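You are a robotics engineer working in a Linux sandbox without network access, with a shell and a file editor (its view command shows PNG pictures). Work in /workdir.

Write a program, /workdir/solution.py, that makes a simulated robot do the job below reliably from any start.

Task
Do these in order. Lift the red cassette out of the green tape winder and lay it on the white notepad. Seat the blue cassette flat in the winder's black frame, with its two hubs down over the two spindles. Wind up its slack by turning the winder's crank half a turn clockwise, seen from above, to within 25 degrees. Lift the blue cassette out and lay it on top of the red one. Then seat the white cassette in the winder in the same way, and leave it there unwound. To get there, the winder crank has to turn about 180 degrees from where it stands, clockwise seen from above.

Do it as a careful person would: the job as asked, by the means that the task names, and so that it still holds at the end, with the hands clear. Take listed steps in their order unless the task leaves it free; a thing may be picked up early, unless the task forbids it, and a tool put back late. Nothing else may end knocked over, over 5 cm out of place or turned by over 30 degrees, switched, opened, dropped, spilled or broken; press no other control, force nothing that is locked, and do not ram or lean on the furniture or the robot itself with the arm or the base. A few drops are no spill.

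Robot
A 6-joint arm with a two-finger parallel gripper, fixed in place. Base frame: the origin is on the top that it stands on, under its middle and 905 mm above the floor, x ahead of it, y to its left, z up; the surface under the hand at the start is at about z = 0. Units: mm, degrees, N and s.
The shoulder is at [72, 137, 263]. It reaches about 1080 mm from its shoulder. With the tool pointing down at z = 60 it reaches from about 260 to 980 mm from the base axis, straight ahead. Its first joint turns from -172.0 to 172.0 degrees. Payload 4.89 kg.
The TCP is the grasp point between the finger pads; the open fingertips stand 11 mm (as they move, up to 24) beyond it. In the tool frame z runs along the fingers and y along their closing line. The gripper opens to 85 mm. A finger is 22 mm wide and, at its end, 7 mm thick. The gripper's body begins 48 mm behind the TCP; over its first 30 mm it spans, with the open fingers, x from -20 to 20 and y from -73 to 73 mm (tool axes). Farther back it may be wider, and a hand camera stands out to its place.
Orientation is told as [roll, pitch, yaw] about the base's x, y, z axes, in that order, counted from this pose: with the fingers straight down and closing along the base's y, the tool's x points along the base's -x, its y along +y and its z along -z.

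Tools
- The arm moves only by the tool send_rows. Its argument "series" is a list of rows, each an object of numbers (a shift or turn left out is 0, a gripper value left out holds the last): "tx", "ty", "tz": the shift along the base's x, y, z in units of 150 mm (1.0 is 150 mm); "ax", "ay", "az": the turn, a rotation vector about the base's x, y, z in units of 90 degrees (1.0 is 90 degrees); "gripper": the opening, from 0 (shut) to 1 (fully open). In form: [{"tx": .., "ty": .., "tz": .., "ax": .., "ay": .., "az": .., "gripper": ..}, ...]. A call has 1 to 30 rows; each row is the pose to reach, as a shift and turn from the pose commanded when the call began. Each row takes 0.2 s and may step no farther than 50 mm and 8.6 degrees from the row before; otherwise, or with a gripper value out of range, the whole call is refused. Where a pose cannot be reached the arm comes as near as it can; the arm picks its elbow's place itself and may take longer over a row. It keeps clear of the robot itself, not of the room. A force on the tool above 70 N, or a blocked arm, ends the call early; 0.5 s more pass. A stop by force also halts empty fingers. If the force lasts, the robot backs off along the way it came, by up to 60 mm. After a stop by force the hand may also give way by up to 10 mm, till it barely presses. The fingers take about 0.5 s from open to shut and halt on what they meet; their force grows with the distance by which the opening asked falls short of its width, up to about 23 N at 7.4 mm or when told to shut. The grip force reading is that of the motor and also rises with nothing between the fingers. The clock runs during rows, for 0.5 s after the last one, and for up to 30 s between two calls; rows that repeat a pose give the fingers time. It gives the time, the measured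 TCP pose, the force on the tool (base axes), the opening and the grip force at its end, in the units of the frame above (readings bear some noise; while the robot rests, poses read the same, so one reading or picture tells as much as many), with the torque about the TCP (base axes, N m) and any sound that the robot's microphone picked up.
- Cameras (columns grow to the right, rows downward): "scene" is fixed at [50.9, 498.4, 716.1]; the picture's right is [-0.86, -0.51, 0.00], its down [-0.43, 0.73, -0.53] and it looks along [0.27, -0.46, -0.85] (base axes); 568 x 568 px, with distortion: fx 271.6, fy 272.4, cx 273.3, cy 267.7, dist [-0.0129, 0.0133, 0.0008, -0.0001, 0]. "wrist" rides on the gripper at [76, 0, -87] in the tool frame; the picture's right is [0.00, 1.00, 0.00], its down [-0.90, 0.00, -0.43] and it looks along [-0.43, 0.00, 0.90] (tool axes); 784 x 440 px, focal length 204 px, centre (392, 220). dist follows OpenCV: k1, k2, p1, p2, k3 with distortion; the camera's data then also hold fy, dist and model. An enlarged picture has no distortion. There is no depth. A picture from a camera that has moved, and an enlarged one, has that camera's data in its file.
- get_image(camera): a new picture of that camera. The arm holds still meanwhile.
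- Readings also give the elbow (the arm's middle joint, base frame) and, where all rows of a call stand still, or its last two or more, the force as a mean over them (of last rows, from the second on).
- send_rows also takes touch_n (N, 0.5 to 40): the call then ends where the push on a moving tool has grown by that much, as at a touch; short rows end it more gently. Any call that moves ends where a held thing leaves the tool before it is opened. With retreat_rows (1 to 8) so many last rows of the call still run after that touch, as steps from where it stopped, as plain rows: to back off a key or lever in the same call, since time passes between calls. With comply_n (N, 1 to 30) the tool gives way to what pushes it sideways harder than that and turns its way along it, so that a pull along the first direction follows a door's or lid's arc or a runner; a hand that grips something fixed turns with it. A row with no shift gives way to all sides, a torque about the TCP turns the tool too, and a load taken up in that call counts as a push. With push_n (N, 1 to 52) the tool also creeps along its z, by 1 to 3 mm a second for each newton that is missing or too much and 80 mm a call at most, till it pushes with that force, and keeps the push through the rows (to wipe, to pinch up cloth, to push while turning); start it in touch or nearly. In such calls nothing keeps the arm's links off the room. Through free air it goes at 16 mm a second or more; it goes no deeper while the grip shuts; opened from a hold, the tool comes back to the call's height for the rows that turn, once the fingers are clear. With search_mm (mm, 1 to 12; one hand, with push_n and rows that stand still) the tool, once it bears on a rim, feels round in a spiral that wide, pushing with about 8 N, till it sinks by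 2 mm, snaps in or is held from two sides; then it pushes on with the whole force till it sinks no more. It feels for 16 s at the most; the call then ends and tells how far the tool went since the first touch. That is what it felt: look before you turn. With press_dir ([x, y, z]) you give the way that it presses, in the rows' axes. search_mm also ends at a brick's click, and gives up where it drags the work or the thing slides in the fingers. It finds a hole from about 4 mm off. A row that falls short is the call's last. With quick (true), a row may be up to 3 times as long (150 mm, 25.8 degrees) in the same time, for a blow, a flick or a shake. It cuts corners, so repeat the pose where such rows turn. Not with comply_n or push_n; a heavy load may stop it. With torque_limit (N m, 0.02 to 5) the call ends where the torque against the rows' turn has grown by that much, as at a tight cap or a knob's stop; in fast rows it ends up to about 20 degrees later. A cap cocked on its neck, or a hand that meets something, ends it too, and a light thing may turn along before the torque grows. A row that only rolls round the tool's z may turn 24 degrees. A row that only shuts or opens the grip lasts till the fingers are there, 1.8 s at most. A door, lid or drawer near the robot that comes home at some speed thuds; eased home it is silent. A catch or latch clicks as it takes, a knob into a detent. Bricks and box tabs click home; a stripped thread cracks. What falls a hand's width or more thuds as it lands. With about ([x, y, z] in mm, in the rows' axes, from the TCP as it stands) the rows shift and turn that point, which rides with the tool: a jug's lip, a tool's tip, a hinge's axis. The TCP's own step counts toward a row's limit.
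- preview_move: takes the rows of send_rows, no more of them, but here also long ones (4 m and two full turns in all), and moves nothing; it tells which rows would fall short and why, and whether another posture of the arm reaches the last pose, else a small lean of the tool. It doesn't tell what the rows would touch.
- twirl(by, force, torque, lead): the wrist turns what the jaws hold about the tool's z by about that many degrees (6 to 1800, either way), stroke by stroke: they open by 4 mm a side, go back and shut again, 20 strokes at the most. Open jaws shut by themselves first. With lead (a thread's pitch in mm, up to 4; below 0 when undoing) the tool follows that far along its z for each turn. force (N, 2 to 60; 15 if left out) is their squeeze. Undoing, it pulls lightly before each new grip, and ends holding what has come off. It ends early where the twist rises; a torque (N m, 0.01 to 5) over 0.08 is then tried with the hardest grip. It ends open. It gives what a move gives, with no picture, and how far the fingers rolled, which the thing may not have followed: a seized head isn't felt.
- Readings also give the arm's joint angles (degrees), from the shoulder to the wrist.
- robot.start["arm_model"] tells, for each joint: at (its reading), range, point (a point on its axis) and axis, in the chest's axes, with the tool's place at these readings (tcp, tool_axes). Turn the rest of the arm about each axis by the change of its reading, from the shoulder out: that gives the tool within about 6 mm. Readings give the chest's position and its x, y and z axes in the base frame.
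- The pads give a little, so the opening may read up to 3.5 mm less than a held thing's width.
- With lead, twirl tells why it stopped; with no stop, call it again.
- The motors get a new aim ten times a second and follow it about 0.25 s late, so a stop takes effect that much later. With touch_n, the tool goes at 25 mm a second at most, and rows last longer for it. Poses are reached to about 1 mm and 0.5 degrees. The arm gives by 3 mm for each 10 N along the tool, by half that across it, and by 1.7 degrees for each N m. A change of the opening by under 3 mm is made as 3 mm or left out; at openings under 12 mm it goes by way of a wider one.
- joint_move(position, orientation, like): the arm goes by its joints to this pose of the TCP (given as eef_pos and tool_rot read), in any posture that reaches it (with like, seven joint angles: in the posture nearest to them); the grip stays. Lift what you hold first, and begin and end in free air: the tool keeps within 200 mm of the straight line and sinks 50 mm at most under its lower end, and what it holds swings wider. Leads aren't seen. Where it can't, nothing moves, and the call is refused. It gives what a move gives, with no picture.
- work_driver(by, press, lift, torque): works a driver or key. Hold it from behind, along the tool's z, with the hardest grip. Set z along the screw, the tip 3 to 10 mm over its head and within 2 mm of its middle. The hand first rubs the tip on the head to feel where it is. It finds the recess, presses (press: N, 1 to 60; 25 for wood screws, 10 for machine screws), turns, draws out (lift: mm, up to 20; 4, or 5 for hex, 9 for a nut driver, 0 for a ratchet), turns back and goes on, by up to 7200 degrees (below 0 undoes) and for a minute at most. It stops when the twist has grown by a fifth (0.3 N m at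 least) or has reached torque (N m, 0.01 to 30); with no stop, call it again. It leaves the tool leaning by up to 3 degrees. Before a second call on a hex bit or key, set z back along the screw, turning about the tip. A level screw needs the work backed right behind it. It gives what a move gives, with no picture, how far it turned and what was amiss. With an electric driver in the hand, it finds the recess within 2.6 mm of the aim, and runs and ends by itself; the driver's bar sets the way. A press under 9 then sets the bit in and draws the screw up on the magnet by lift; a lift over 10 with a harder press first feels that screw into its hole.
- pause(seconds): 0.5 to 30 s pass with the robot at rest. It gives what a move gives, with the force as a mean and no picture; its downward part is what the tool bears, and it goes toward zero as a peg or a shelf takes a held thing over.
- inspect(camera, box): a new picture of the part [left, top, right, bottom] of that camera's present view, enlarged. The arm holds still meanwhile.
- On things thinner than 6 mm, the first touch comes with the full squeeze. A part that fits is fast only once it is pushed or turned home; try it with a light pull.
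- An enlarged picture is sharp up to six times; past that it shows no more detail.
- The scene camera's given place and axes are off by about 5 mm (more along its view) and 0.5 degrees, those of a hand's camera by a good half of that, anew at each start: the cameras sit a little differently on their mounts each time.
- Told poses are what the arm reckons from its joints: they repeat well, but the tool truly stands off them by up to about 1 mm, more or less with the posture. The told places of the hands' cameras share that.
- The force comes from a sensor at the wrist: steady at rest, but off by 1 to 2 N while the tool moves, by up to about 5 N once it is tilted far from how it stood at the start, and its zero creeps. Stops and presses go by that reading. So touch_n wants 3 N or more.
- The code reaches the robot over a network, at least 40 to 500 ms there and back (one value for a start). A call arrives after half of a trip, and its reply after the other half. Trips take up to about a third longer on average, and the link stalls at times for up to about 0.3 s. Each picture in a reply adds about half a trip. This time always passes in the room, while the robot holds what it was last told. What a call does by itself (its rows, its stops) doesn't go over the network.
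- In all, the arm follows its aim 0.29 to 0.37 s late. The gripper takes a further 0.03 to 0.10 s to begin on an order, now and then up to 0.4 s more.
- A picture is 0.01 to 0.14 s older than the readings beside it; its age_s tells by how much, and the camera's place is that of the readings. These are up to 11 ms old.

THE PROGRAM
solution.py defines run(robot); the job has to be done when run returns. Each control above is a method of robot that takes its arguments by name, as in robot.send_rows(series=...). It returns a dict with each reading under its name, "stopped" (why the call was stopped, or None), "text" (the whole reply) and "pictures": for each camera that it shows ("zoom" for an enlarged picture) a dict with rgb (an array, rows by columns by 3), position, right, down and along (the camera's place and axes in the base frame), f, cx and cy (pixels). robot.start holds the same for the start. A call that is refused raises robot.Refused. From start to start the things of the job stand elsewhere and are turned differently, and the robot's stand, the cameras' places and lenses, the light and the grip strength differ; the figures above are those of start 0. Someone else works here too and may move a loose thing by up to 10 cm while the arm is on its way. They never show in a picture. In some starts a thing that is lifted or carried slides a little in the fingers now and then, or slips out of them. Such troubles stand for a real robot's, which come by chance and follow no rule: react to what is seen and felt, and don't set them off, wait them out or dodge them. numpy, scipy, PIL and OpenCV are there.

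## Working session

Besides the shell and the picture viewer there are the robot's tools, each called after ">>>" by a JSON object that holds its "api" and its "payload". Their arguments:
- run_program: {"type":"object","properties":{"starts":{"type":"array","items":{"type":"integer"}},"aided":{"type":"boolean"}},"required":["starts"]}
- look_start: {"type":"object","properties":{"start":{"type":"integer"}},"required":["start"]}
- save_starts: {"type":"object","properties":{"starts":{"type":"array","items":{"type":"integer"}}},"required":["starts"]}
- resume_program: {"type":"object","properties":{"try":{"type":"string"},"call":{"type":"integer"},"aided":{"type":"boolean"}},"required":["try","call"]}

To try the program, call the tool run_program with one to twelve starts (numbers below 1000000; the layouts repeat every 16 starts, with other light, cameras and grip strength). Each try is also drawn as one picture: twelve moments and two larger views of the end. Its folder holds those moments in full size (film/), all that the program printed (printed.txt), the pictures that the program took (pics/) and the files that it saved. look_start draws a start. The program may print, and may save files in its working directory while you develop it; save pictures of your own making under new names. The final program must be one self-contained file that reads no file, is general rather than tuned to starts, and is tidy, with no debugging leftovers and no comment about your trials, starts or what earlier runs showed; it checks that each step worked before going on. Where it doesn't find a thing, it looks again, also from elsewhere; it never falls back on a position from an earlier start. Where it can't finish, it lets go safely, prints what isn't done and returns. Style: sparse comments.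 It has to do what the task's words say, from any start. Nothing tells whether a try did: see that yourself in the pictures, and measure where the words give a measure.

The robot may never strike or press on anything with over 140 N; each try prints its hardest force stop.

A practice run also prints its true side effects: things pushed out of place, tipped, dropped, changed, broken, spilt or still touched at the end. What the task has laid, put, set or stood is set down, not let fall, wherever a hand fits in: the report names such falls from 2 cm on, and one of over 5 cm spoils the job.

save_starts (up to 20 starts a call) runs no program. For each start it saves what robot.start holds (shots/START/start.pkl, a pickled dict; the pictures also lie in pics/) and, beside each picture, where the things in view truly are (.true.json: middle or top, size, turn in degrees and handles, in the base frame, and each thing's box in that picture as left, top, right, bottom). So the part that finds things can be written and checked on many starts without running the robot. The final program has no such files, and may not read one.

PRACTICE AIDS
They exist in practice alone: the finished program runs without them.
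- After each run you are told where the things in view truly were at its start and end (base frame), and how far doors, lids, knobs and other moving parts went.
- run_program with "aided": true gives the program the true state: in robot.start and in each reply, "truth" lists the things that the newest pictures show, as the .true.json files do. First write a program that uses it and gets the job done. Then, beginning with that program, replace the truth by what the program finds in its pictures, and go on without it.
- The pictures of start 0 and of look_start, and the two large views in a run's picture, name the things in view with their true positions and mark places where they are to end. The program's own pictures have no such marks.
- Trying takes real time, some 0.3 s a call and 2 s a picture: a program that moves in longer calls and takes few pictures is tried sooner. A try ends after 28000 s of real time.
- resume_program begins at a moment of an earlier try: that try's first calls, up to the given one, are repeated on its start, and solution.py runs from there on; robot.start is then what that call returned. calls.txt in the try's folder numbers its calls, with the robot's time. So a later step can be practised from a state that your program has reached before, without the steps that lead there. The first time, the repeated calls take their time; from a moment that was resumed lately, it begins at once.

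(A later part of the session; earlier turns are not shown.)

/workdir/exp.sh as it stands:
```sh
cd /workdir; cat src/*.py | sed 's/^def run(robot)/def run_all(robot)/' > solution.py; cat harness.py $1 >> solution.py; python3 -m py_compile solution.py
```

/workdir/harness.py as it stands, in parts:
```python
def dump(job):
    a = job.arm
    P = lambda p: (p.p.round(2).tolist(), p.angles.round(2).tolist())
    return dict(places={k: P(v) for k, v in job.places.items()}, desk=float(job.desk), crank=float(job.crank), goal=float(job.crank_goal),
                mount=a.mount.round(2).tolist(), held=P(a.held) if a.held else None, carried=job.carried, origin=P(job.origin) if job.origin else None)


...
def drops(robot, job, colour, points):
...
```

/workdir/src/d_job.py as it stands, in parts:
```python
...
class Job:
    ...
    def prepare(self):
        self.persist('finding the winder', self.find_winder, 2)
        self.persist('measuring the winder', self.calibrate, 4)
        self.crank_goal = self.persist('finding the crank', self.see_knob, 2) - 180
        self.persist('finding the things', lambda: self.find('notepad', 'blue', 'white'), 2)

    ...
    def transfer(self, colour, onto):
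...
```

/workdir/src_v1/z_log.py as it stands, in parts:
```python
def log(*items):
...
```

>>> {"api": "run_program", "payload": {"starts": [1,2,4,11,13,15], "aided": true}}

```text
start 1: the program ran to its end; ended at 470 s after 241 calls; force stops 0; side effects: none; picture: runs/025_start1/film.png
truly, at the start (base frame, mm): cassette middle [520.0, -200.0, 45.0], turned 180.0 degrees; notepad middle [350.0, 65.0, 8.0], turned -136.0 degrees; cassette middle [533.0, 62.0, 5.0], turned 70.0 degrees; winder tape well top [520.0, -200.0, 40.0], turned 180.0 degrees; winder crank middle [515.0, -110.0, 47.0], turned to 0.0 degrees (shut 0.0, open 360.0); cassette middle [781.0, 78.0, 5.0], turned 11.0 degrees; mixer phones knob middle [538.0, -430.0, 182.0], turned to 67.5 degrees (shut 0.0, open 270.0); mixer bass knob middle [574.0, -430.0, 182.0], turned to 135.0 degrees (shut 0.0, open 270.0); mixer echo knob middle [502.0, -430.0, 182.0], turned to 0.0 degrees (shut 0.0, open 270.0); mixer looper knob middle [610.0, -430.0, 182.0], turned to 0.0 degrees (shut 0.0, open 270.0); mixer mute switch middle [535.0, -391.0, 146.0], turned to -0.0 degrees (shut 0.0, open 48.0); mixer treble knob middle [466.0, -430.0, 182.0], turned to 135.0 degrees (shut 0.0, open 270.0); mixer mic knob middle [646.0, -430.0, 182.0], turned to 0.0 degrees (shut 0.0, open 270.0); mixer modular knob middle [682.0, -430.0, 182.0], turned to 0.0 degrees (shut 0.0, open 270.0); mixer master knob middle [395.0, -427.0, 179.0], turned to 0.0 degrees (shut 0.0, open 270.0); mixer drums knob middle [718.0, -430.0, 182.0], turned to 0.0 degrees (shut 0.0, open 270.0)
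truly, at the end (base frame, mm): cassette middle [350.0, 65.0, 21.0], turned -136.0 degrees; notepad middle [350.0, 65.0, 8.0], turned -136.0 degrees; cassette middle [350.0, 66.0, 30.0], turned -136.0 degrees; winder tape well top [520.0, -200.0, 40.0], turned 180.0 degrees; winder crank middle [525.0, -110.0, 47.0], turned to 179.5 degrees (shut 0.0, open 360.0); cassette middle [520.0, -200.0, 45.0], turned 180.0 degrees; tape winder middle [520.0, -150.0, 24.0], turned 180.0 degrees; mixer mute switch middle [535.0, -391.0, 146.0], turned to -0.0 degrees (shut 0.0, open 48.0); mixer echo knob middle [502.0, -430.0, 182.0], turned to 0.0 degrees (shut 0.0, open 270.0); mixer phones knob middle [538.0, -430.0, 182.0], turned to 67.5 degrees (shut 0.0, open 270.0); mixer bass knob middle [574.0, -430.0, 182.0], turned to 135.0 degrees (shut 0.0, open 270.0); furry microphone cover middle [580.0, -349.0, 21.0]; mixer looper knob middle [610.0, -430.0, 182.0], turned to 0.0 degrees (shut 0.0, open 270.0); mixer master knob middle [395.0, -427.0, 179.0], turned to 0.0 degrees (shut 0.0, open 270.0); mixer mic knob middle [646.0, -430.0, 182.0], turned to 0.0 degrees (shut 0.0, open 270.0); mixer modular knob middle [682.0, -430.0, 182.0], turned to 0.0 degrees (shut 0.0, open 270.0)
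truly, parts that move: winder crank turns from 0 (shut) to 360 (open) degrees: 0 at the start, 0 to 179.5 on the way, 179.5 at the end; mixer phones knob turns from 0 (shut) to 270 (open) degrees: 67.5 at the start, 67.5 to 67.5 on the way, 67.5 at the end; mixer bass knob turns from 0 (shut) to 270 (open) degrees: 135 at the start, 135 to 135 on the way, 135 at the end; mixer echo knob turns from 0 (shut) to 270 (open) degrees: 0 at the start, 0 to 0 on the way, 0 at the end; mixer looper knob turns from 0 (shut) to 270 (open) degrees: 0 at the start, 0 to 0 on the way, 0 at the end; mixer mute switch turns from 0 (shut) to 48 (open) degrees: -0 at the start, -0 to -0 on the way, -0 at the end; mixer treble knob turns from 0 (shut) to 270 (open) degrees: 135 at the start, 135 to 135 on the way, 135 at the end; mixer mic knob turns from 0 (shut) to 270 (open) degrees: 0 at the start, 0 to 0 on the way, 0 at the end
DROP red clock 66.6 [([0.0, -0.0, 5.0], 0, 0), ([-12.0, -262.0, -35.0], -110, 0), ([-260.0, -279.0, -35.0], -169, 0)]
red cassette: it slipped out of the fingers
DROP red clock 96.9 [([55.0, -200.0, -35.0], -21, 0), ([-13.0, -264.0, -35.0], -111, 0), ([-260.0, -279.0, -35.0], -169, 0)]
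red cassette: it slipped out of the fingers
DROP red clock 124.7 [([146.0, -254.0, -19.0], 29, 0), ([-13.0, -264.0, -35.0], -111, 0), ([-260.0, -279.0, -35.0], -169, 0)]
red cassette: it slipped out of the fingers
DROP red clock 152.3 [([78.0, -211.0, -26.0], -9, 11), ([-13.0, -264.0, -35.0], -111, 0), ([-260.0, -279.0, -35.0], -169, 0)]
red cassette: it slipped out of the fingers
DROP blue clock 306.2 [([171.0, -264.0, -19.0], 44, 0), ([170.0, -265.0, -10.0], 44, 0), ([-260.0, -279.0, -35.0], -169, 0)]
blue cassette: it slipped out of the fingers
DROP white clock 373.1 [([171.0, -264.0, -19.0], 44, 0), ([171.0, -265.0, -10.0], 44, 0), ([36.0, -134.0, 9.0], 88, 12)]
white cassette: it slipped out of the fingers
DROP white clock 404.6 [([171.0, -264.0, -19.0], 44, 0), ([171.0, -265.0, -10.0], 44, 0), ([43.0, -182.0, -13.0], 90, 27)]
white cassette: it slipped out of the fingers
DROP white clock 424.2 [([171.0, -264.0, -19.0], 44, 0), ([171.0, -265.0, -10.0], 44, 0), ([45.0, -187.0, -14.0], 90, 25)]
white cassette: it slipped out of the fingers
All steps are done.

start 2: the program ran to its end; ended at 583 s after 366 calls; force stops 0; side effects: none; picture: runs/025_start2/film.png
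truly, at the start (base frame, mm): cassette middle [520.0, -200.0, 45.0], turned 180.0 degrees; notepad middle [310.0, 89.0, 8.0], turned 139.0 degrees; cassette middle [496.0, 19.0, 5.0], turned -83.0 degrees; winder tape well top [520.0, -200.0, 40.0], turned 180.0 degrees; winder crank middle [515.0, -110.0, 47.0], turned to 0.0 degrees (shut 0.0, open 360.0); cassette middle [679.0, 28.0, 5.0], turned -91.0 degrees; tape winder middle [520.0, -150.0, 24.0], turned 180.0 degrees
truly, at the end (base frame, mm): cassette middle [311.0, 91.0, 21.0], turned -40.0 degrees; notepad middle [310.0, 89.0, 8.0], turned 139.0 degrees; cassette middle [312.0, 92.0, 30.0], turned 140.0 degrees; winder tape well top [520.0, -199.0, 40.0], turned 179.0 degrees; winder crank middle [526.0, -109.0, 47.0], turned to 179.2 degrees (shut 0.0, open 360.0); cassette middle [520.0, -200.0, 45.0], turned 180.0 degrees; tape winder middle [521.0, -149.0, 24.0], turned 179.0 degrees; mixer mute switch middle [535.0, -391.0, 146.0], turned to -0.0 degrees (shut 0.0, open 48.0); mixer phones knob middle [538.0, -430.0, 182.0], turned to 67.5 degrees (shut 0.0, open 270.0); mixer echo knob middle [502.0, -430.0, 182.0], turned to 0.0 degrees (shut 0.0, open 270.0); mixer power switch middle [385.0, -380.0, 134.0], turned to -0.0 degrees (shut 0.0, open 48.0); mixer bass knob middle [574.0, -430.0, 182.0], turned to 135.0 degrees (shut 0.0, open 270.0); mixer treble knob middle [466.0, -430.0, 182.0], turned to 135.0 degrees (shut 0.0, open 270.0); furry microphone cover middle [580.0, -349.0, 21.0]; mixer looper knob middle [610.0, -430.0, 182.0], turned to 0.0 degrees (shut 0.0, open 270.0); mixer master knob middle [395.0, -427.0, 179.0], turned to 0.0 degrees (shut 0.0, open 270.0)
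truly, parts that move: winder crank turns from 0 (shut) to 360 (open) degrees: 0 at the start, 0 to 179.2 on the way, 179.2 at the end; mixer mute switch turns from 0 (shut) to 48 (open) degrees: -0 at the start, -0 to -0 on the way, -0 at the end; mixer master knob turns from 0 (shut) to 270 (open) degrees: 0 at the start, 0 to 0 on the way, 0 at the end; mixer mic knob turns from 0 (shut) to 270 (open) degrees: 0 at the start, 0 to 0 on the way, 0 at the end; mixer modular knob turns from 0 (shut) to 270 (open) degrees: 0 at the start, 0 to 0 on the way, 0 at the end; mixer drums knob turns from 0 (shut) to 270 (open) degrees: 0 at the start, 0 to 0 on the way, 0 at the end; chair seat turns from 0 (shut) to 360 (open) degrees: -0 at the start, -0 to -0 on the way, -0 at the end; mixer phones knob turns from 0 (shut) to 270 (open) degrees: 67.5 at the start, 67.5 to 67.5 on the way, 67.5 at the end
 [([-32.0, -17.0, 12.0], -84, 3), ([26.0, -219.0, -35.0], 97, 0), ([-157.0, -229.0, -35.0], 89, 0)]
red cassette: it slipped out of the fingers
DROP red clock 114.7 [([-50.0, -204.0, -35.0], -94, 0), ([26.0, -219.0, -35.0], 97, 0), ([-157.0, -229.0, -35.0], 89, 0)]
red cassette: it slipped out of the fingers
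DROP red clock 170.7 [([168.0, -202.0, -24.0], 161, 11), ([26.0, -219.0, -35.0], 97, 0), ([-157.0, -229.0, -35.0], 89, 0)]
red cassette: it slipped out of the fingers
DROP red clock 196.9 [([211.0, -287.0, -19.0], 139, 0), ([26.0, -219.0, -35.0], 97, 0), ([-157.0, -229.0, -35.0], 89, 0)]
red cassette: it slipped out of the fingers
DROP red clock 213.9 [([212.0, -287.0, -19.0], 139, 0), ([26.0, -219.0, -35.0], 97, 0), ([-157.0, -229.0, -35.0], 89, 0)]
red cassette: it slipped out of the fingers
DROP red clock 234.1 [([121.0, -237.0, -26.0], 155, 10), ([26.0, -219.0, -35.0], 97, 0), ([-157.0, -229.0, -35.0], 89, 0)]
red cassette: it slipped out of the fingers
DROP blue clock 287.3 [([211.0, -289.0, -19.0], 140, 0), ([28.0, -217.0, -35.0], 97, 0), ([-157.0, -229.0, -35.0], 89, 0)]
blue cassette: it slipped out of the fingers
DROP blue clock 365.5 [([211.0, -289.0, -19.0], 140, 0), ([-1.0, -1.0, 5.0], 0, 0), ([-157.0, -229.0, -35.0], 89, 0)]
blue cassette: it slipped out of the fingers
DROP white clock 427.6 [([211.0, -289.0, -19.0], 140, 0), ([210.0, -290.0, -10.0], -40, 0), ([26.0, -210.0, -35.0], 90, 0)]
white cassette: it slipped out of the fingers
DROP white clock 447.8 [([211.0, -289.0, -19.0], 140, 0), ([210.0, -290.0, -10.0], -40, 0), ([40.0, -210.0, -35.0], 85, 0)]
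white cassette: it slipped out of the fingers
DROP white clock 467.1 [([211.0, -289.0, -19.0], 140, 0), ([210.0, -290.0, -10.0], -40, 0), ([34.0, -209.0, -35.0], 85, 0)]
white cassette: it slipped out of the fingers
DROP white clock 484.0 [([211.0, -289.0, -19.0], 140, 0), ([210.0, -290.0, -10.0], -40, 0), ([33.0, -209.0, -35.0], 85, 0)]
white cassette: it slipped out of the fingers
DROP white clock 513.5 [([211.0, -289.0, -19.0], 140, 0), ([210.0, -290.0, -10.0], -40, 0), ([-1.0, 0.0, 5.0], -1, 0)]
white cassette: it slipped out of the fingers
DROP white clock 534.2 [([211.0, -289.0, -19.0], 140, 0), ([210.0, -290.0, -10.0], -40, 0), ([0.0, 0.0, 5.0], 0, 0)]
white cassette: it slipped out of the fingers
DROP white clock 550.8 [([211.0, -289.0, -19.0], 140, 0), ([210.0, -290.0, -10.0], -40, 0), ([-1.0, 0.0, 5.0], -1, 0)]
white cassette: it slipped out of the fingers
All steps are done.

start 4: the program ran to its end; ended at 452 s after 221 calls; force stops 0; side effects: none; picture: runs/025_start4/film.png
truly, at the start (base frame, mm): cassette middle [520.0, -200.0, 45.0], turned 180.0 degrees; notepad middle [244.0, 77.0, 8.0], turned 166.0 degrees; cassette middle [587.0, 111.0, 5.0], turned -8.0 degrees; winder tape well top [520.0, -200.0, 40.0], turned 180.0 degrees; winder crank middle [515.0, -110.0, 47.0], turned to 0.0 degrees (shut 0.0, open 360.0); cassette middle [723.0, 17.0, 5.0], turned -4.0 degrees; tape winder middle [520.0, -150.0, 24.0], turned 180.0 degrees
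truly, at the end (base frame, mm): cassette middle [244.0, 77.0, 21.0], turned 166.0 degrees; notepad middle [244.0, 77.0, 8.0], turned 167.0 degrees; cassette middle [245.0, 77.0, 30.0], turned -13.0 degrees; winder tape well top [520.0, -200.0, 40.0], turned 180.0 degrees; winder crank middle [525.0, -110.0, 47.0], turned to 179.2 degrees (shut 0.0, open 360.0); cassette middle [520.0, -200.0, 45.0], turned -180.0 degrees; tape winder middle [521.0, -150.0, 24.0], turned 180.0 degrees; mixer mute switch middle [535.0, -391.0, 146.0], turned to -0.0 degrees (shut 0.0, open 48.0); mixer echo knob middle [502.0, -430.0, 182.0], turned to 0.0 degrees (shut 0.0, open 270.0); mixer phones knob middle [538.0, -430.0, 182.0], turned to 67.5 degrees (shut 0.0, open 270.0); mixer treble knob middle [466.0, -430.0, 182.0], turned to 135.0 degrees (shut 0.0, open 270.0); mixer bass knob middle [574.0, -430.0, 182.0], turned to 135.0 degrees (shut 0.0, open 270.0); furry microphone cover middle [580.0, -349.0, 21.0]; mixer looper knob middle [610.0, -430.0, 182.0], turned to 0.0 degrees (shut 0.0, open 270.0); mixer master knob middle [395.0, -427.0, 179.0], turned to 0.0 degrees (shut 0.0, open 270.0); desk mixer middle [585.0, -470.0, 130.0], turned -180.0 degrees
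truly, parts that move: winder crank turns from 0 (shut) to 360 (open) degrees: 0 at the start, -0.6 to 179.2 on the way, 179.2 at the end; mixer mute switch turns from 0 (shut) to 48 (open) degrees: -0 at the start, -0 to -0 on the way, -0 at the end; mixer power switch turns from 0 (shut) to 48 (open) degrees: -0 at the start, -0 to -0 on the way, -0 at the end; mixer phones knob turns from 0 (shut) to 270 (open) degrees: 67.5 at the start, 67.5 to 67.5 on the way, 67.5 at the end; mixer bass knob turns from 0 (shut) to 270 (open) degrees: 135 at the start, 135 to 135 on the way, 135 at the end; mixer looper knob turns from 0 (shut) to 270 (open) degrees: 0 at the start, 0 to 0 on the way, 0 at the end; mixer master knob turns from 0 (shut) to 270 (open) degrees: 0 at the start, 0 to 0 on the way, 0 at the end; mixer mic knob turns from 0 (shut) to 270 (open) degrees: 0 at the start, 0 to 0 on the way, 0 at the end
blue cassette: it slipped out of the fingers
DROP blue clock 136.2 [([277.0, -275.0, -19.0], -14, 0), ([-50.0, -261.0, -35.0], 131, 0), ([-202.0, -218.0, -35.0], 176, 0)]
blue cassette: it slipped out of the fingers
DROP blue clock 236.7 [([277.0, -275.0, -19.0], -14, 0), ([4.0, -3.0, 13.0], -12, 3), ([-202.0, -218.0, -35.0], 176, 0)]
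blue cassette: it slipped out of the fingers
DROP blue clock 262.3 [([277.0, -275.0, -19.0], -14, 0), ([36.0, -19.0, 12.0], -88, 3), ([-202.0, -218.0, -35.0], 176, 0)]
blue cassette: it slipped out of the fingers
DROP white clock 334.2 [([277.0, -275.0, -19.0], -14, 0), ([276.0, -275.0, -10.0], 167, 0), ([-142.0, -234.0, -35.0], 143, 0)]
white cassette: it slipped out of the fingers
DROP white clock 357.5 [([277.0, -275.0, -19.0], -14, 0), ([276.0, -275.0, -10.0], 167, 0), ([-126.0, -226.0, -35.0], 141, 0)]
white cassette: it slipped out of the fingers
DROP white clock 405.8 [([277.0, -275.0, -19.0], -14, 0), ([276.0, -275.0, -10.0], 167, 0), ([-126.0, -226.0, -35.0], 140, 0)]
white cassette: it slipped out of the fingers
All steps are done.

start 11: the program ran to its end; ended at 547 s after 325 calls; force stops 0; side effects: none; picture: runs/025_start11/film.png
truly, at the start (base frame, mm): cassette middle [520.0, -200.0, 45.0], turned 180.0 degrees; notepad middle [268.0, 88.0, 8.0], turned -3.0 degrees; cassette middle [656.0, -110.0, 5.0], turned -91.0 degrees; winder tape well top [520.0, -200.0, 40.0], turned 180.0 degrees; winder crank middle [515.0, -110.0, 47.0], turned to 0.0 degrees (shut 0.0, open 360.0); cassette middle [604.0, 56.0, 5.0], turned -36.0 degrees; tape winder middle [520.0, -150.0, 24.0], turned 180.0 degrees; mixer mute switch middle [535.0, -391.0, 146.0], turned to -0.0 degrees (shut 0.0, open 48.0); mixer phones knob middle [538.0, -430.0, 182.0], turned to 67.5 degrees (shut 0.0, open 270.0); mixer bass knob middle [574.0, -430.0, 182.0], turned to 135.0 degrees (shut 0.0, open 270.0); mixer echo knob middle [502.0, -430.0, 182.0], turned to 0.0 degrees (shut 0.0, open 270.0); mixer looper knob middle [610.0, -430.0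, 182.0], turned to 0.0 degrees (shut 0.0, open 270.0); mixer treble knob middle [466.0, -430.0, 182.0], turned to 135.0 degrees (shut 0.0, open 270.0); mixer mic knob middle [646.0, -430.0, 182.0], turned to 0.0 degrees (shut 0.0, open 270.0); mixer power switch middle [385.0, -380.0, 134.0], turned to -0.0 degrees (shut 0.0, open 48.0); mixer modular knob middle [682.0, -430.0, 182.0], turned to 0.0 degrees (shut 0.0, open 270.0)
truly, at the end (base frame, mm): cassette middle [267.0, 88.0, 21.0], turned -3.0 degrees; notepad middle [268.0, 88.0, 8.0], turned -3.0 degrees; cassette middle [267.0, 88.0, 30.0], turned 177.0 degrees; winder tape well top [520.0, -200.0, 40.0], turned -180.0 degrees; winder crank middle [524.0, -110.0, 47.0], turned to 178.8 degrees (shut 0.0, open 360.0); cassette middle [520.0, -200.0, 45.0], turned 180.0 degrees; tape winder middle [520.0, -150.0, 24.0], turned -180.0 degrees; mixer mute switch middle [535.0, -391.0, 146.0], turned to -0.0 degrees (shut 0.0, open 48.0); mixer echo knob middle [502.0, -430.0, 182.0], turned to 0.0 degrees (shut 0.0, open 270.0); mixer phones knob middle [538.0, -430.0, 182.0], turned to 67.5 degrees (shut 0.0, open 270.0); mixer power switch middle [385.0, -380.0, 134.0], turned to -0.0 degrees (shut 0.0, open 48.0); mixer treble knob middle [466.0, -430.0, 182.0], turned to 135.0 degrees (shut 0.0, open 270.0); mixer bass knob middle [574.0, -430.0, 182.0], turned to 135.0 degrees (shut 0.0, open 270.0); furry microphone cover middle [580.0, -349.0, 21.0]; mixer looper knob middle [610.0, -430.0, 182.0], turned to 0.0 degrees (shut 0.0, open 270.0); mixer master knob middle [395.0, -427.0, 179.0], turned to 0.0 degrees (shut 0.0, open 270.0)
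truly, parts that move: winder crank turns from 0 (shut) to 360 (open) degrees: 0 at the start, -0.6 to 178.8 on the way, 178.8 at the end; mixer mute switch turns from 0 (shut) to 48 (open) degrees: -0 at the start, -0 to -0 on the way, -0 at the end; mixer phones knob turns from 0 (shut) to 270 (open) degrees: 67.5 at the start, 67.5 to 67.5 on the way, 67.5 at the end; mixer bass knob turns from 0 (shut) to 270 (open) degrees: 135 at the start, 135 to 135 on the way, 135 at the end; mixer echo knob turns from 0 (shut) to 270 (open) degrees: 0 at the start, 0 to 0 on the way, 0 at the end; mixer looper knob turns from 0 (shut) to 270 (open) degrees: 0 at the start, 0 to 0 on the way, 0 at the end; mixer treble knob turns from 0 (shut) to 270 (open) degrees: 135 at the start, 135 to 135 on the way, 135 at the end; mixer mic knob turns from 0 (shut) to 270 (open) degrees: 0 at the start, 0 to 0 on the way, 0 at the end
DROP red clock 67.5 [([-0.0, 0.0, 5.0], 0, 0), ([-136.0, -90.0, -35.0], 89, 0), ([-84.0, -256.0, -35.0], 144, 0)]
red cassette: it slipped out of the fingers
red cassette: it slipped out of the fingers
DROP red clock 117.0 [([-20.0, -206.0, -30.0], -109, 5), ([-136.0, -90.0, -35.0], 89, 0), ([-85.0, -257.0, -35.0], 145, 0)]
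red cassette: it slipped out of the fingers
DROP red clock 136.5 [([-12.0, -205.0, -30.0], -109, 5), ([-136.0, -90.0, -35.0], 89, 0), ([-87.0, -259.0, -35.0], 142, 0)]
red cassette: it slipped out of the fingers
DROP red clock 157.1 [([19.0, -212.0, -35.0], -133, 0), ([-136.0, -90.0, -35.0], 89, 0), ([-87.0, -259.0, -35.0], 142, 0)]
red cassette: it slipped out of the fingers
red cassette: it slipped out of the fingers
DROP red clock 197.6 [([128.0, -239.0, -35.0], 162, 0), ([-136.0, -90.0, -35.0], 89, 0), ([-87.0, -259.0, -35.0], 142, 0)]
red cassette: it slipped out of the fingers
DROP blue clock 250.1 [([253.0, -288.0, -19.0], 177, 0), ([-140.0, -181.0, -30.0], 84, 6), ([-87.0, -260.0, -35.0], 143, 0)]
blue cassette: it slipped out of the fingers
DROP blue clock 269.4 [([253.0, -288.0, -19.0], 177, 0), ([-146.0, -177.0, -30.0], 79, 6), ([-86.0, -259.0, -35.0], 143, 0)]
blue cassette: it slipped out of the fingers
DROP blue clock 288.7 [([253.0, -288.0, -19.0], 177, 0), ([-142.0, -178.0, -30.0], 79, 6), ([-86.0, -259.0, -35.0], 143, 0)]
blue cassette: it slipped out of the fingers
DROP blue clock 314.6 [([253.0, -288.0, -19.0], 177, 0), ([-11.0, -9.0, 12.0], 32, 3), ([-86.0, -259.0, -35.0], 143, 0)]
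blue cassette: it slipped out of the fingers
DROP blue clock 396.5 [([253.0, -288.0, -19.0], 177, 0), ([35.0, -108.0, 11.0], -94, 9), ([-86.0, -259.0, -35.0], 143, 0)]
blue cassette: it slipped out of the fingers
DROP blue clock 427.2 [([253.0, -288.0, -19.0], 177, 0), ([35.0, -108.0, 11.0], -94, 9), ([-86.0, -259.0, -35.0], 143, 0)]
blue cassette: it slipped out of the fingers
DROP blue clock 445.5 [([253.0, -288.0, -19.0], 177, 0), ([40.0, -108.0, 11.0], -94, 10), ([-86.0, -259.0, -35.0], 143, 0)]
blue cassette: it slipped out of the fingers
DROP white clock 500.7 [([253.0, -288.0, -19.0], 177, 0), ([253.0, -288.0, -10.0], -3, 0), ([29.0, -211.0, -35.0], 94, 0)]
white cassette: it slipped out of the fingers
All steps are done.

start 13: the program ran to its end; ended at 398 s after 214 calls; force stops 0; side effects: none; picture: runs/025_start13/film.png
truly, at the start (base frame, mm): cassette middle [226.0, -509.0, 45.0], turned 135.0 degrees; notepad middle [278.0, -202.0, 8.0], turned -64.0 degrees; cassette middle [426.0, -323.0, 5.0], turned -50.0 degrees; winder tape well top [226.0, -509.0, 40.0], turned 135.0 degrees; winder crank middle [287.0, -442.0, 47.0], turned to 0.0 degrees (shut 0.0, open 360.0); cassette middle [534.0, -435.0, 5.0], turned -22.0 degrees; mixer treble knob middle [26.0, -633.0, 182.0], turned to 135.0 degrees (shut 0.0, open 270.0); mixer master knob middle [-23.0, -581.0, 179.0], turned to 0.0 degrees (shut 0.0, open 270.0); mixer echo knob middle [51.0, -659.0, 182.0], turned to 0.0 degrees (shut 0.0, open 270.0); mixer phones knob middle [77.0, -684.0, 182.0], turned to 67.5 degrees (shut 0.0, open 270.0); mixer power switch middle [3.0, -541.0, 134.0], turned to -0.0 degrees (shut 0.0, open 48.0); mixer mute switch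 middle [102.0, -654.0, 146.0], turned to -0.0 degrees (shut 0.0, open 48.0); mixer bass knob middle [102.0, -710.0, 182.0], turned to 135.0 degrees (shut 0.0, open 270.0); mixer looper knob middle [128.0, -735.0, 182.0], turned to 0.0 degrees (shut 0.0, open 270.0); mixer mic knob middle [153.0, -761.0, 182.0], turned to 0.0 degrees (shut 0.0, open 270.0); desk mixer middle [81.0, -746.0, 130.0], turned 135.0 degrees
truly, at the end (base frame, mm): cassette middle [278.0, -202.0, 21.0], turned -63.0 degrees; notepad middle [278.0, -202.0, 8.0], turned -64.0 degrees; cassette middle [278.0, -201.0, 30.0], turned 117.0 degrees; winder tape well top [226.0, -509.0, 40.0], turned 135.0 degrees; winder crank middle [293.0, -449.0, 47.0], turned to 177.9 degrees (shut 0.0, open 360.0); cassette middle [226.0, -509.0, 45.0], turned 135.0 degrees; tape winder middle [262.0, -474.0, 24.0], turned 135.0 degrees; mixer mute switch middle [102.0, -654.0, 146.0], turned to -0.0 degrees (shut 0.0, open 48.0); mixer phones knob middle [77.0, -684.0, 182.0], turned to 67.5 degrees (shut 0.0, open 270.0); mixer echo knob middle [51.0, -659.0, 182.0], turned to 0.0 degrees (shut 0.0, open 270.0); mixer power switch middle [3.0, -541.0, 134.0], turned to -0.0 degrees (shut 0.0, open 48.0); mixer bass knob middle [102.0, -710.0, 182.0], turned to 135.0 degrees (shut 0.0, open 270.0); mixer treble knob middle [26.0, -633.0, 182.0], turned to 135.0 degrees (shut 0.0, open 270.0); furry microphone cover middle [163.0, -657.0, 21.0]; mixer looper knob middle [128.0, -735.0, 182.0], turned to 0.0 degrees (shut 0.0, open 270.0); mixer master knob middle [-23.0, -581.0, 179.0], turned to 0.0 degrees (shut 0.0, open 270.0)
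truly, parts that move: winder crank turns from 0 (shut) to 360 (open) degrees: 0 at the start, -1.1 to 177.9 on the way, 177.9 at the end; mixer treble knob turns from 0 (shut) to 270 (open) degrees: 135 at the start, 135 to 135 on the way, 135 at the end; mixer master knob turns from 0 (shut) to 270 (open) degrees: 0 at the start, 0 to 0 on the way, 0 at the end; mixer echo knob turns from 0 (shut) to 270 (open) degrees: 0 at the start, 0 to 0 on the way, 0 at the end; mixer phones knob turns from 0 (shut) to 270 (open) degrees: 67.5 at the start, 67.5 to 67.5 on the way, 67.5 at the end; mixer power switch turns from 0 (shut) to 48 (open) degrees: -0 at the start, -0 to -0 on the way, -0 at the end; mixer mute switch turns from 0 (shut) to 48 (open) degrees: -0 at the start, -0 to -0 on the way, -0 at the end; mixer bass knob turns from 0 (shut) to 270 (open) degrees: 135 at the start, 135 to 135 on the way, 135 at the end
DROP red clock 74.9 [([-26.0, -15.0, 13.0], -67, 3), ([-11.0, -272.0, -34.0], 175, 0), ([-166.0, -270.0, -34.0], -157, 0)]
red cassette: it slipped out of the fingers
DROP red clock 114.9 [([144.0, -241.0, -18.0], 161, 0), ([-11.0, -272.0, -34.0], 175, 0), ([-166.0, -270.0, -34.0], -157, 0)]
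red cassette: it slipped out of the fingers
DROP blue clock 172.5 [([179.0, -254.0, -18.0], 162, 0), ([-33.0, -206.0, -34.0], 87, 0), ([-166.0, -270.0, -34.0], -157, 0)]
blue cassette: it slipped out of the fingers
DROP blue clock 268.7 [([179.0, -254.0, -18.0], 162, 0), ([16.0, -12.0, 13.0], -44, 3), ([-166.0, -270.0, -34.0], -157, 0)]
blue cassette: it slipped out of the fingers
DROP blue clock 289.6 [([179.0, -254.0, -18.0], 162, 0), ([15.0, -14.0, 14.0], -47, 1), ([-166.0, -270.0, -34.0], -157, 0)]
blue cassette: it slipped out of the fingers
DROP blue clock 309.8 [([179.0, -254.0, -18.0], 162, 0), ([15.0, -15.0, 14.0], -46, 1), ([-166.0, -270.0, -34.0], -157, 0)]
blue cassette: it slipped out of the fingers
All steps are done.

start 15: the program ran to its end; ended at 403 s after 216 calls; force stops 0; side effects: none; picture: runs/025_start15/film.png
truly, at the start (base frame, mm): cassette middle [520.0, -200.0, 45.0], turned 180.0 degrees; notepad middle [236.0, -41.0, 8.0], turned 100.0 degrees; cassette middle [549.0, 113.0, 5.0], turned -87.0 degrees; winder tape well top [520.0, -200.0, 40.0], turned 180.0 degrees; winder crank middle [515.0, -110.0, 47.0], turned to 0.0 degrees (shut 0.0, open 360.0); cassette middle [756.0, 75.0, 5.0], turned -44.0 degrees; tape winder middle [520.0, -150.0, 24.0], turned 180.0 degrees; mixer mute switch middle [535.0, -391.0, 146.0], turned to -0.0 degrees (shut 0.0, open 48.0); mixer power switch middle [385.0, -380.0, 134.0], turned to -0.0 degrees (shut 0.0, open 48.0); mixer echo knob middle [502.0, -430.0, 182.0], turned to 0.0 degrees (shut 0.0, open 270.0); mixer phones knob middle [538.0, -430.0, 182.0], turned to 67.5 degrees (shut 0.0, open 270.0); mixer treble knob middle [466.0, -430.0, 182.0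], turned to 135.0 degrees (shut 0.0, open 270.0); mixer bass knob middle [574.0, -430.0, 182.0], turned to 135.0 degrees (shut 0.0, open 270.0); mixer looper knob middle [610.0, -430.0, 182.0], turned to 0.0 degrees (shut 0.0, open 270.0); mixer master knob middle [395.0, -427.0, 179.0], turned to 0.0 degrees (shut 0.0, open 270.0); furry microphone cover middle [580.0, -349.0, 21.0]
truly, at the end (base frame, mm): cassette middle [236.0, -41.0, 21.0], turned 120.0 degrees; notepad middle [236.0, -41.0, 8.0], turned 100.0 degrees; cassette middle [236.0, -41.0, 30.0], turned 120.0 degrees; winder tape well top [520.0, -200.0, 40.0], turned -180.0 degrees; winder crank middle [524.0, -110.0, 47.0], turned to 177.7 degrees (shut 0.0, open 360.0); cassette middle [520.0, -200.0, 45.0], turned -180.0 degrees; tape winder middle [520.0, -150.0, 24.0], turned -180.0 degrees; mixer mute switch middle [535.0, -391.0, 146.0], turned to -0.0 degrees (shut 0.0, open 48.0); mixer echo knob middle [502.0, -430.0, 182.0], turned to 0.0 degrees (shut 0.0, open 270.0); mixer phones knob middle [538.0, -430.0, 182.0], turned to 67.5 degrees (shut 0.0, open 270.0); mixer power switch middle [385.0, -380.0, 134.0], turned to -0.0 degrees (shut 0.0, open 48.0); mixer treble knob middle [466.0, -430.0, 182.0], turned to 135.0 degrees (shut 0.0, open 270.0); mixer bass knob middle [574.0, -430.0, 182.0], turned to 135.0 degrees (shut 0.0, open 270.0); furry microphone cover middle [580.0, -349.0, 21.0]; mixer looper knob middle [610.0, -430.0, 182.0], turned to 0.0 degrees (shut 0.0, open 270.0); mixer master knob middle [395.0, -427.0, 179.0], turned to 0.0 degrees (shut 0.0, open 270.0)
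truly, parts that move: winder crank turns from 0 (shut) to 360 (open) degrees: 0 at the start, -0.8 to 177.7 on the way, 177.7 at the end; mixer mute switch turns from 0 (shut) to 48 (open) degrees: -0 at the start, -0 to -0 on the way, -0 at the end; mixer power switch turns from 0 (shut) to 48 (open) degrees: -0 at the start, -0 to -0 on the way, -0 at the end; mixer echo knob turns from 0 (shut) to 270 (open) degrees: 0 at the start, 0 to 0 on the way, 0 at the end; mixer phones knob turns from 0 (shut) to 270 (open) degrees: 67.5 at the start, 67.5 to 67.5 on the way, 67.5 at the end; mixer treble knob turns from 0 (shut) to 270 (open) degrees: 135 at the start, 135 to 135 on the way, 135 at the end; mixer bass knob turns from 0 (shut) to 270 (open) degrees: 135 at the start, 135 to 135 on the way, 135 at the end; mixer looper knob turns from 0 (shut) to 270 (open) degrees: 0 at the start, 0 to 0 on the way, 0 at the end
DROP red clock 69.2 [([-0.0, -1.0, 5.0], 1, 0), ([-29.0, -313.0, -35.0], 93, 0), ([-236.0, -275.0, -35.0], 136, 0)]
red cassette: it slipped out of the fingers
DROP red clock 90.0 [([-1.0, 1.0, 5.0], 0, 0), ([-29.0, -313.0, -35.0], 93, 0), ([-236.0, -275.0, -35.0], 136, 0)]
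red cassette: it slipped out of the fingers
DROP red clock 121.4 [([-34.0, -83.0, 12.0], 91, 0), ([-29.0, -313.0, -35.0], 93, 0), ([-236.0, -275.0, -35.0], 136, 0)]
red cassette: it slipped out of the fingers
DROP red clock 140.2 [([-33.0, -83.0, 12.0], 91, 0), ([-29.0, -313.0, -35.0], 93, 0), ([-236.0, -275.0, -35.0], 136, 0)]
red cassette: it slipped out of the fingers
DROP blue clock 212.3 [([284.0, -158.0, -19.0], -60, 0), ([-1.0, 0.0, 5.0], 2, 0), ([-236.0, -275.0, -35.0], 136, 0)]
blue cassette: it slipped out of the fingers
blue cassette: it slipped out of the fingers
DROP white clock 359.1 [([284.0, -158.0, -19.0], -60, 0), ([284.0, -158.0, -10.0], -60, 0), ([-156.0, -259.0, -35.0], 124, 0)]
white cassette: it slipped out of the fingers
All steps are done.
```

```bash
cd /workdir; cat > e5.py <<'E'


def run(robot):
    job = Job(robot); arm = job.arm
    job.prepare()
    job.transfer('red', 'notepad')
    log('STATE', str(dump(job)))
    try:
        drops(robot, job, 'blue', [(0, -182, 0), (-111, -60, 90), (-60, -186, 10), (70, -182, 0)])
    except Stuck as s: print('STUCK', s)
E
sh exp.sh e5.py
```

```text
(no output)
```

>>> {"api": "run_program", "payload": {"starts": [0], "aided": true}}

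```text
start 0: the program ran to its end; ended at 338 s after 149 calls; force stops 0; side effects: none; picture: runs/026_start0/film.png
truly, at the start (base frame, mm): cassette middle [520.0, -200.0, 45.0], turned 180.0 degrees; notepad middle [335.0, 51.0, 8.0], turned -21.0 degrees; cassette middle [555.0, 32.0, 5.0], turned 39.0 degrees; winder tape well top [520.0, -200.0, 40.0], turned 180.0 degrees; winder crank middle [515.0, -110.0, 47.0], turned to 0.0 degrees (shut 0.0, open 360.0); cassette middle [748.0, 73.0, 5.0], turned 109.0 degrees; tape winder middle [520.0, -150.0, 24.0], turned 180.0 degrees
truly, at the end (base frame, mm): cassette middle [335.0, 51.0, 21.0], turned 159.0 degrees; notepad middle [335.0, 51.0, 8.0], turned -21.0 degrees; cassette middle [520.0, -199.0, 45.0], turned 180.0 degrees; winder tape well top [520.0, -200.0, 40.0], turned -180.0 degrees; winder crank middle [515.0, -110.0, 47.0], turned to 0.0 degrees (shut 0.0, open 360.0); cassette middle [748.0, 73.0, 5.0], turned 109.0 degrees; tape winder middle [520.0, -150.0, 24.0], turned -180.0 degrees; mixer mute switch middle [535.0, -391.0, 146.0], turned to -0.0 degrees (shut 0.0, open 48.0); furry microphone cover middle [580.0, -349.0, 21.0]; mixer echo knob middle [502.0, -430.0, 182.0], turned to 0.0 degrees (shut 0.0, open 270.0); mixer phones knob middle [538.0, -430.0, 182.0], turned to 67.5 degrees (shut 0.0, open 270.0); mixer bass knob middle [574.0, -430.0, 182.0], turned to 135.0 degrees (shut 0.0, open 270.0); red patch lead middle [694.0, -341.0, 2.0]; desk mixer middle [585.0, -470.0, 130.0], turned -180.0 degrees; computer keyboard middle [215.0, -200.0, 13.0], turned 180.0 degrees; wooden block middle [400.0, -470.0, 34.0], turned 180.0 degrees
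truly, parts that move: winder crank turns from 0 (shut) to 360 (open) degrees: 0 at the start, 0 to 0 on the way, 0 at the end; mixer mute switch turns from 0 (shut) to 48 (open) degrees: -0 at the start, -0 to -0 on the way, -0 at the end; mixer echo knob turns from 0 (shut) to 270 (open) degrees: 0 at the start, 0 to 0 on the way, 0 at the end; mixer phones knob turns from 0 (shut) to 270 (open) degrees: 67.5 at the start, 67.5 to 67.5 on the way, 67.5 at the end; mixer treble knob turns from 0 (shut) to 270 (open) degrees: 135 at the start, 135 to 135 on the way, 135 at the end; mixer bass knob turns from 0 (shut) to 270 (open) degrees: 135 at the start, 135 to 135 on the way, 135 at the end; mixer looper knob turns from 0 (shut) to 270 (open) degrees: 0 at the start, 0 to 0 on the way, 0 at the end; mixer master knob turns from 0 (shut) to 270 (open) degrees: 0 at the start, 0 to 0 on the way, 0 at the end
DROP (0, -182, 0) clock 138.1 [([0.0, -181.0, -34.0], -1, 0)]
blue: there was no room for the fingers
DROP (-111, -60, 90) clock 204.8 [([-112.0, -61.0, -34.0], 90, 0)]
blue: there was no room for the fingers
DROP (-60, -186, 10) clock 264.7 [([-62.0, -186.0, -34.0], 11, 0)]
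DROP (70, -182, 0) clock 291.5 [([67.0, -182.0, -34.0], 0, 0)]
```

```bash
cd /workdir; grep -v STATE runs/026_start0/log.txt | awk '/DROP/{p=1} p' | cut -c1-150 | head -75
```

```text
DROP (0, -182, 0) 138.10 [([0.0, -181.0, -34.0], -1, 0)]
sight blue 1.53 [518.2 -20.2 9.5][178.4 0.0 0.0]
sight blue 1.79 [518.2 -20.3 9.5][178.4 0.0 0.0]
grip None inf
rows 30 [524.6 -20.5 128.4][-20.1 1.3 0.3] [-0.1 0.0 -0.4] 73.30  148.30
rows 8 [524.2 -20.7 129.1][-2.2 0.0 -0.5] [0.3 -0.1 -0.1] 73.30  151.00
sight blue 1.81 [518.3 -19.5 9.5][178.5 0.0 0.0]
grip None inf
rows 19 [518.3 -0.8 118.0][-89.9 0.0 0.4] [-0.1 -0.2 0.5] 0.00  156.60
rows 2 [517.8 -0.1 117.9][-89.8 -0.2 -0.0] [0.4 0.0 0.2] 0.00  158.00
rows 16 [518.3 -0.0 47.6][-90.3 0.2 -0.3] [-0.4 -0.7 0.6] 0.00  162.20
rows 13 [518.2 -1.3 33.0][-90.0 0.0 0.2] [0.0 -0.7 0.8] 0.00 stopped in row 10: the force on the tool changed by as much as was asked; t 165.00
rows 20 [518.2 55.5 32.8][-90.0 -0.1 0.3] [-0.1 -2.6 5.2] 0.00  170.10
SETBACK there was no room for the fingers
rows 8 [518.3 55.7 95.6][-90.0 0.0 0.2] [0.5 -0.5 0.3] 0.00  172.70
grip None inf
rows 20 [524.5 -19.5 129.7][-2.2 -0.2 -0.0] [-0.3 0.1 0.0] 72.40  177.80
sight blue 1.86 [518.6 37.1 9.5][178.5 0.0 0.0]
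grip [0.0 0.0 14.9][180.0 15.0 0.0] -48.03
rows 5 [518.6 36.9 117.9][-1.6 15.2 -0.0] [0.6 -0.7 -0.2] 72.40  180.60
sight blue 1.89 [518.6 37.0 9.5][178.5 0.0 0.0]
grip [0.0 0.0 14.9][180.0 15.0 0.0] -48.03
rows 2 [518.6 36.9 117.9][-1.6 15.2 0.1] [0.9 -0.8 0.0] 72.40  182.80
rows 20 [518.5 37.8 24.2][-1.3 14.6 0.0] [-0.1 -0.5 0.2] 72.40  187.80
squeeze 62.70 [-0.2 -0.3 0.7] 22.50 None
rows 5 [518.7 37.0 38.9][-1.3 15.0 -0.3] [0.4 0.0 -0.9] 62.70  192.20
held 1 s1.00 v0.93 [518.4 36.3 23.8][178.4 -0.3 0.2] [3.6 -0.6 -14.7][179.7 14.7 -0.2]
rows 24 [629.8 -140.5 114.3][90.2 14.8 0.4] [-0.6 0.3 -0.2] 62.70  198.60
rows 3 [629.8 -139.8 80.6][90.0 14.9 -0.1] [-0.2 -0.4 -0.2] 62.70  200.20
open 70 70.00 [-0.2 -0.3 0.2]
rows 2 [629.7 -139.8 94.9][90.0 14.8 -0.1] [-0.3 -0.8 -0.2] 70.00  203.40
DROP (-111, -60, 90) 204.80 [([-112.0, -61.0, -34.0], 90, 0)]
sight blue 1.62 [629.6 -139.8 9.5][-90.2 0.0 0.0]
sight blue 1.81 [629.5 -139.7 9.5][-90.1 0.0 0.0]
grip None inf
rows 23 [635.9 -141.4 130.0][-12.2 0.0 0.0] [0.0 -0.2 0.0] 73.30  213.60
sight blue 1.87 [630.0 -139.4 9.5][-90.1 0.0 0.0]
grip None inf
rows 4 [649.0 -139.1 117.5][0.0 0.1 0.0] [-0.1 -0.3 0.6] 0.00  216.30
rows 2 [648.9 -139.1 117.4][-0.1 0.1 0.0] [-0.2 -0.6 0.8] 0.00  217.70
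rows 16 [648.3 -140.2 48.0][-0.1 -0.4 0.2] [-0.1 -0.8 0.2] 0.00  221.90
rows 13 [649.6 -139.6 32.7][-0.1 0.1 0.0] [1.0 0.7 1.0] 0.00 stopped in row 10: the force on the tool changed by as much as was asked; t 224.80
rows 20 [706.0 -139.7 32.8][-0.1 0.1 -0.1] [-2.5 -0.1 5.2] 0.00  229.80
SETBACK there was no room for the fingers
rows 8 [706.3 -138.8 95.9][-0.1 0.1 0.0] [0.0 -0.6 -0.1] 0.00  232.50
grip None inf
rows 5 [636.0 -141.5 128.9][-12.1 0.1 -0.3] [0.1 -0.1 -0.6] 71.90  234.50
sight blue 1.86 [686.8 -139.5 9.5][-90.0 0.0 0.0]
grip [0.0 0.0 14.9][180.0 15.0 0.0] -42.28
rows 22 [687.2 -139.1 118.1][89.8 14.8 0.1] [-0.4 -0.6 0.3] 71.90  240.80
sight blue 1.91 [686.1 -140.0 9.5][-90.1 0.0 0.0]
grip [0.0 0.0 14.9][180.0 15.0 0.0] -42.28
rows 2 [686.3 -139.9 118.2][89.7 14.8 0.1] [-0.6 -0.9 0.8] 71.90  243.10
rows 20 [685.7 -140.1 24.5][89.7 15.3 -0.2] [-0.5 -0.4 0.2] 71.90  248.10
squeeze 62.70 [-0.9 -0.3 0.2] 21.80 None
rows 5 [686.0 -140.1 39.1][89.7 15.3 -0.1] [-0.4 -0.6 -0.9] 62.70  252.70
held 1 s0.99 v0.93 [686.0 -140.0 23.8][-90.5 0.1 -0.2] [4.2 0.1 -14.7][179.7 15.4 -0.4]
rows 21 [579.8 -14.9 114.3][10.3 15.0 0.2] [-0.1 -0.5 -0.9] 62.70  258.50
rows 3 [579.5 -13.7 80.3][10.3 15.5 -0.0] [0.5 -0.5 -0.2] 62.70  260.10
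open 70 70.00 [0.4 -0.6 0.0]
rows 2 [579.4 -14.0 95.3][10.3 15.5 -0.0] [-0.3 0.1 -1.0] 70.00  263.40
DROP (-60, -186, 10) 264.70 [([-62.0, -186.0, -34.0], 11, 0)]
sight blue 1.62 [580.0 -13.7 9.5][-169.6 0.0 0.0]
sight blue 1.87 [579.9 -14.0 9.5][-169.6 0.0 0.0]
grip [-30.0 0.0 14.9][180.0 15.0 0.0] -17.73
rows 4 [609.1 -8.0 117.3][10.3 14.9 0.1] [-0.5 0.3 -0.1] 73.30  269.50
sight blue 1.86 [580.3 -13.8 9.5][-169.5 0.0 0.0]
grip [-30.0 0.0 14.9][180.0 15.0 0.0] -17.73
rows 2 [609.6 -9.3 117.2][10.3 14.9 0.1] [-0.4 0.2 -0.5] 73.30  271.70
rows 20 [609.9 -8.3 24.6][10.7 15.3 -0.1] [-0.3 -0.6 -0.3] 73.30  276.80
squeeze 62.70 [-0.5 -0.8 -0.2] 22.00 None
rows 5 [609.6 -8.2 39.4][10.3 14.8 0.1] [0.0 -0.2 -1.2] 62.70  281.20
held 1 s1.00 v0.94 [580.0 -13.8 23.6][-170.1 0.5 0.1] [-25.1 -0.3 -23.0][179.6 15.3 0.1]
rows 12 [480.1 -17.7 114.0][0.4 15.5 -0.0] [0.4 0.0 -0.6] 62.70  285.30
rows 3 [479.6 -17.6 81.3][0.3 15.0 -0.1] [0.1 0.4 0.4] 62.70  286.90
```

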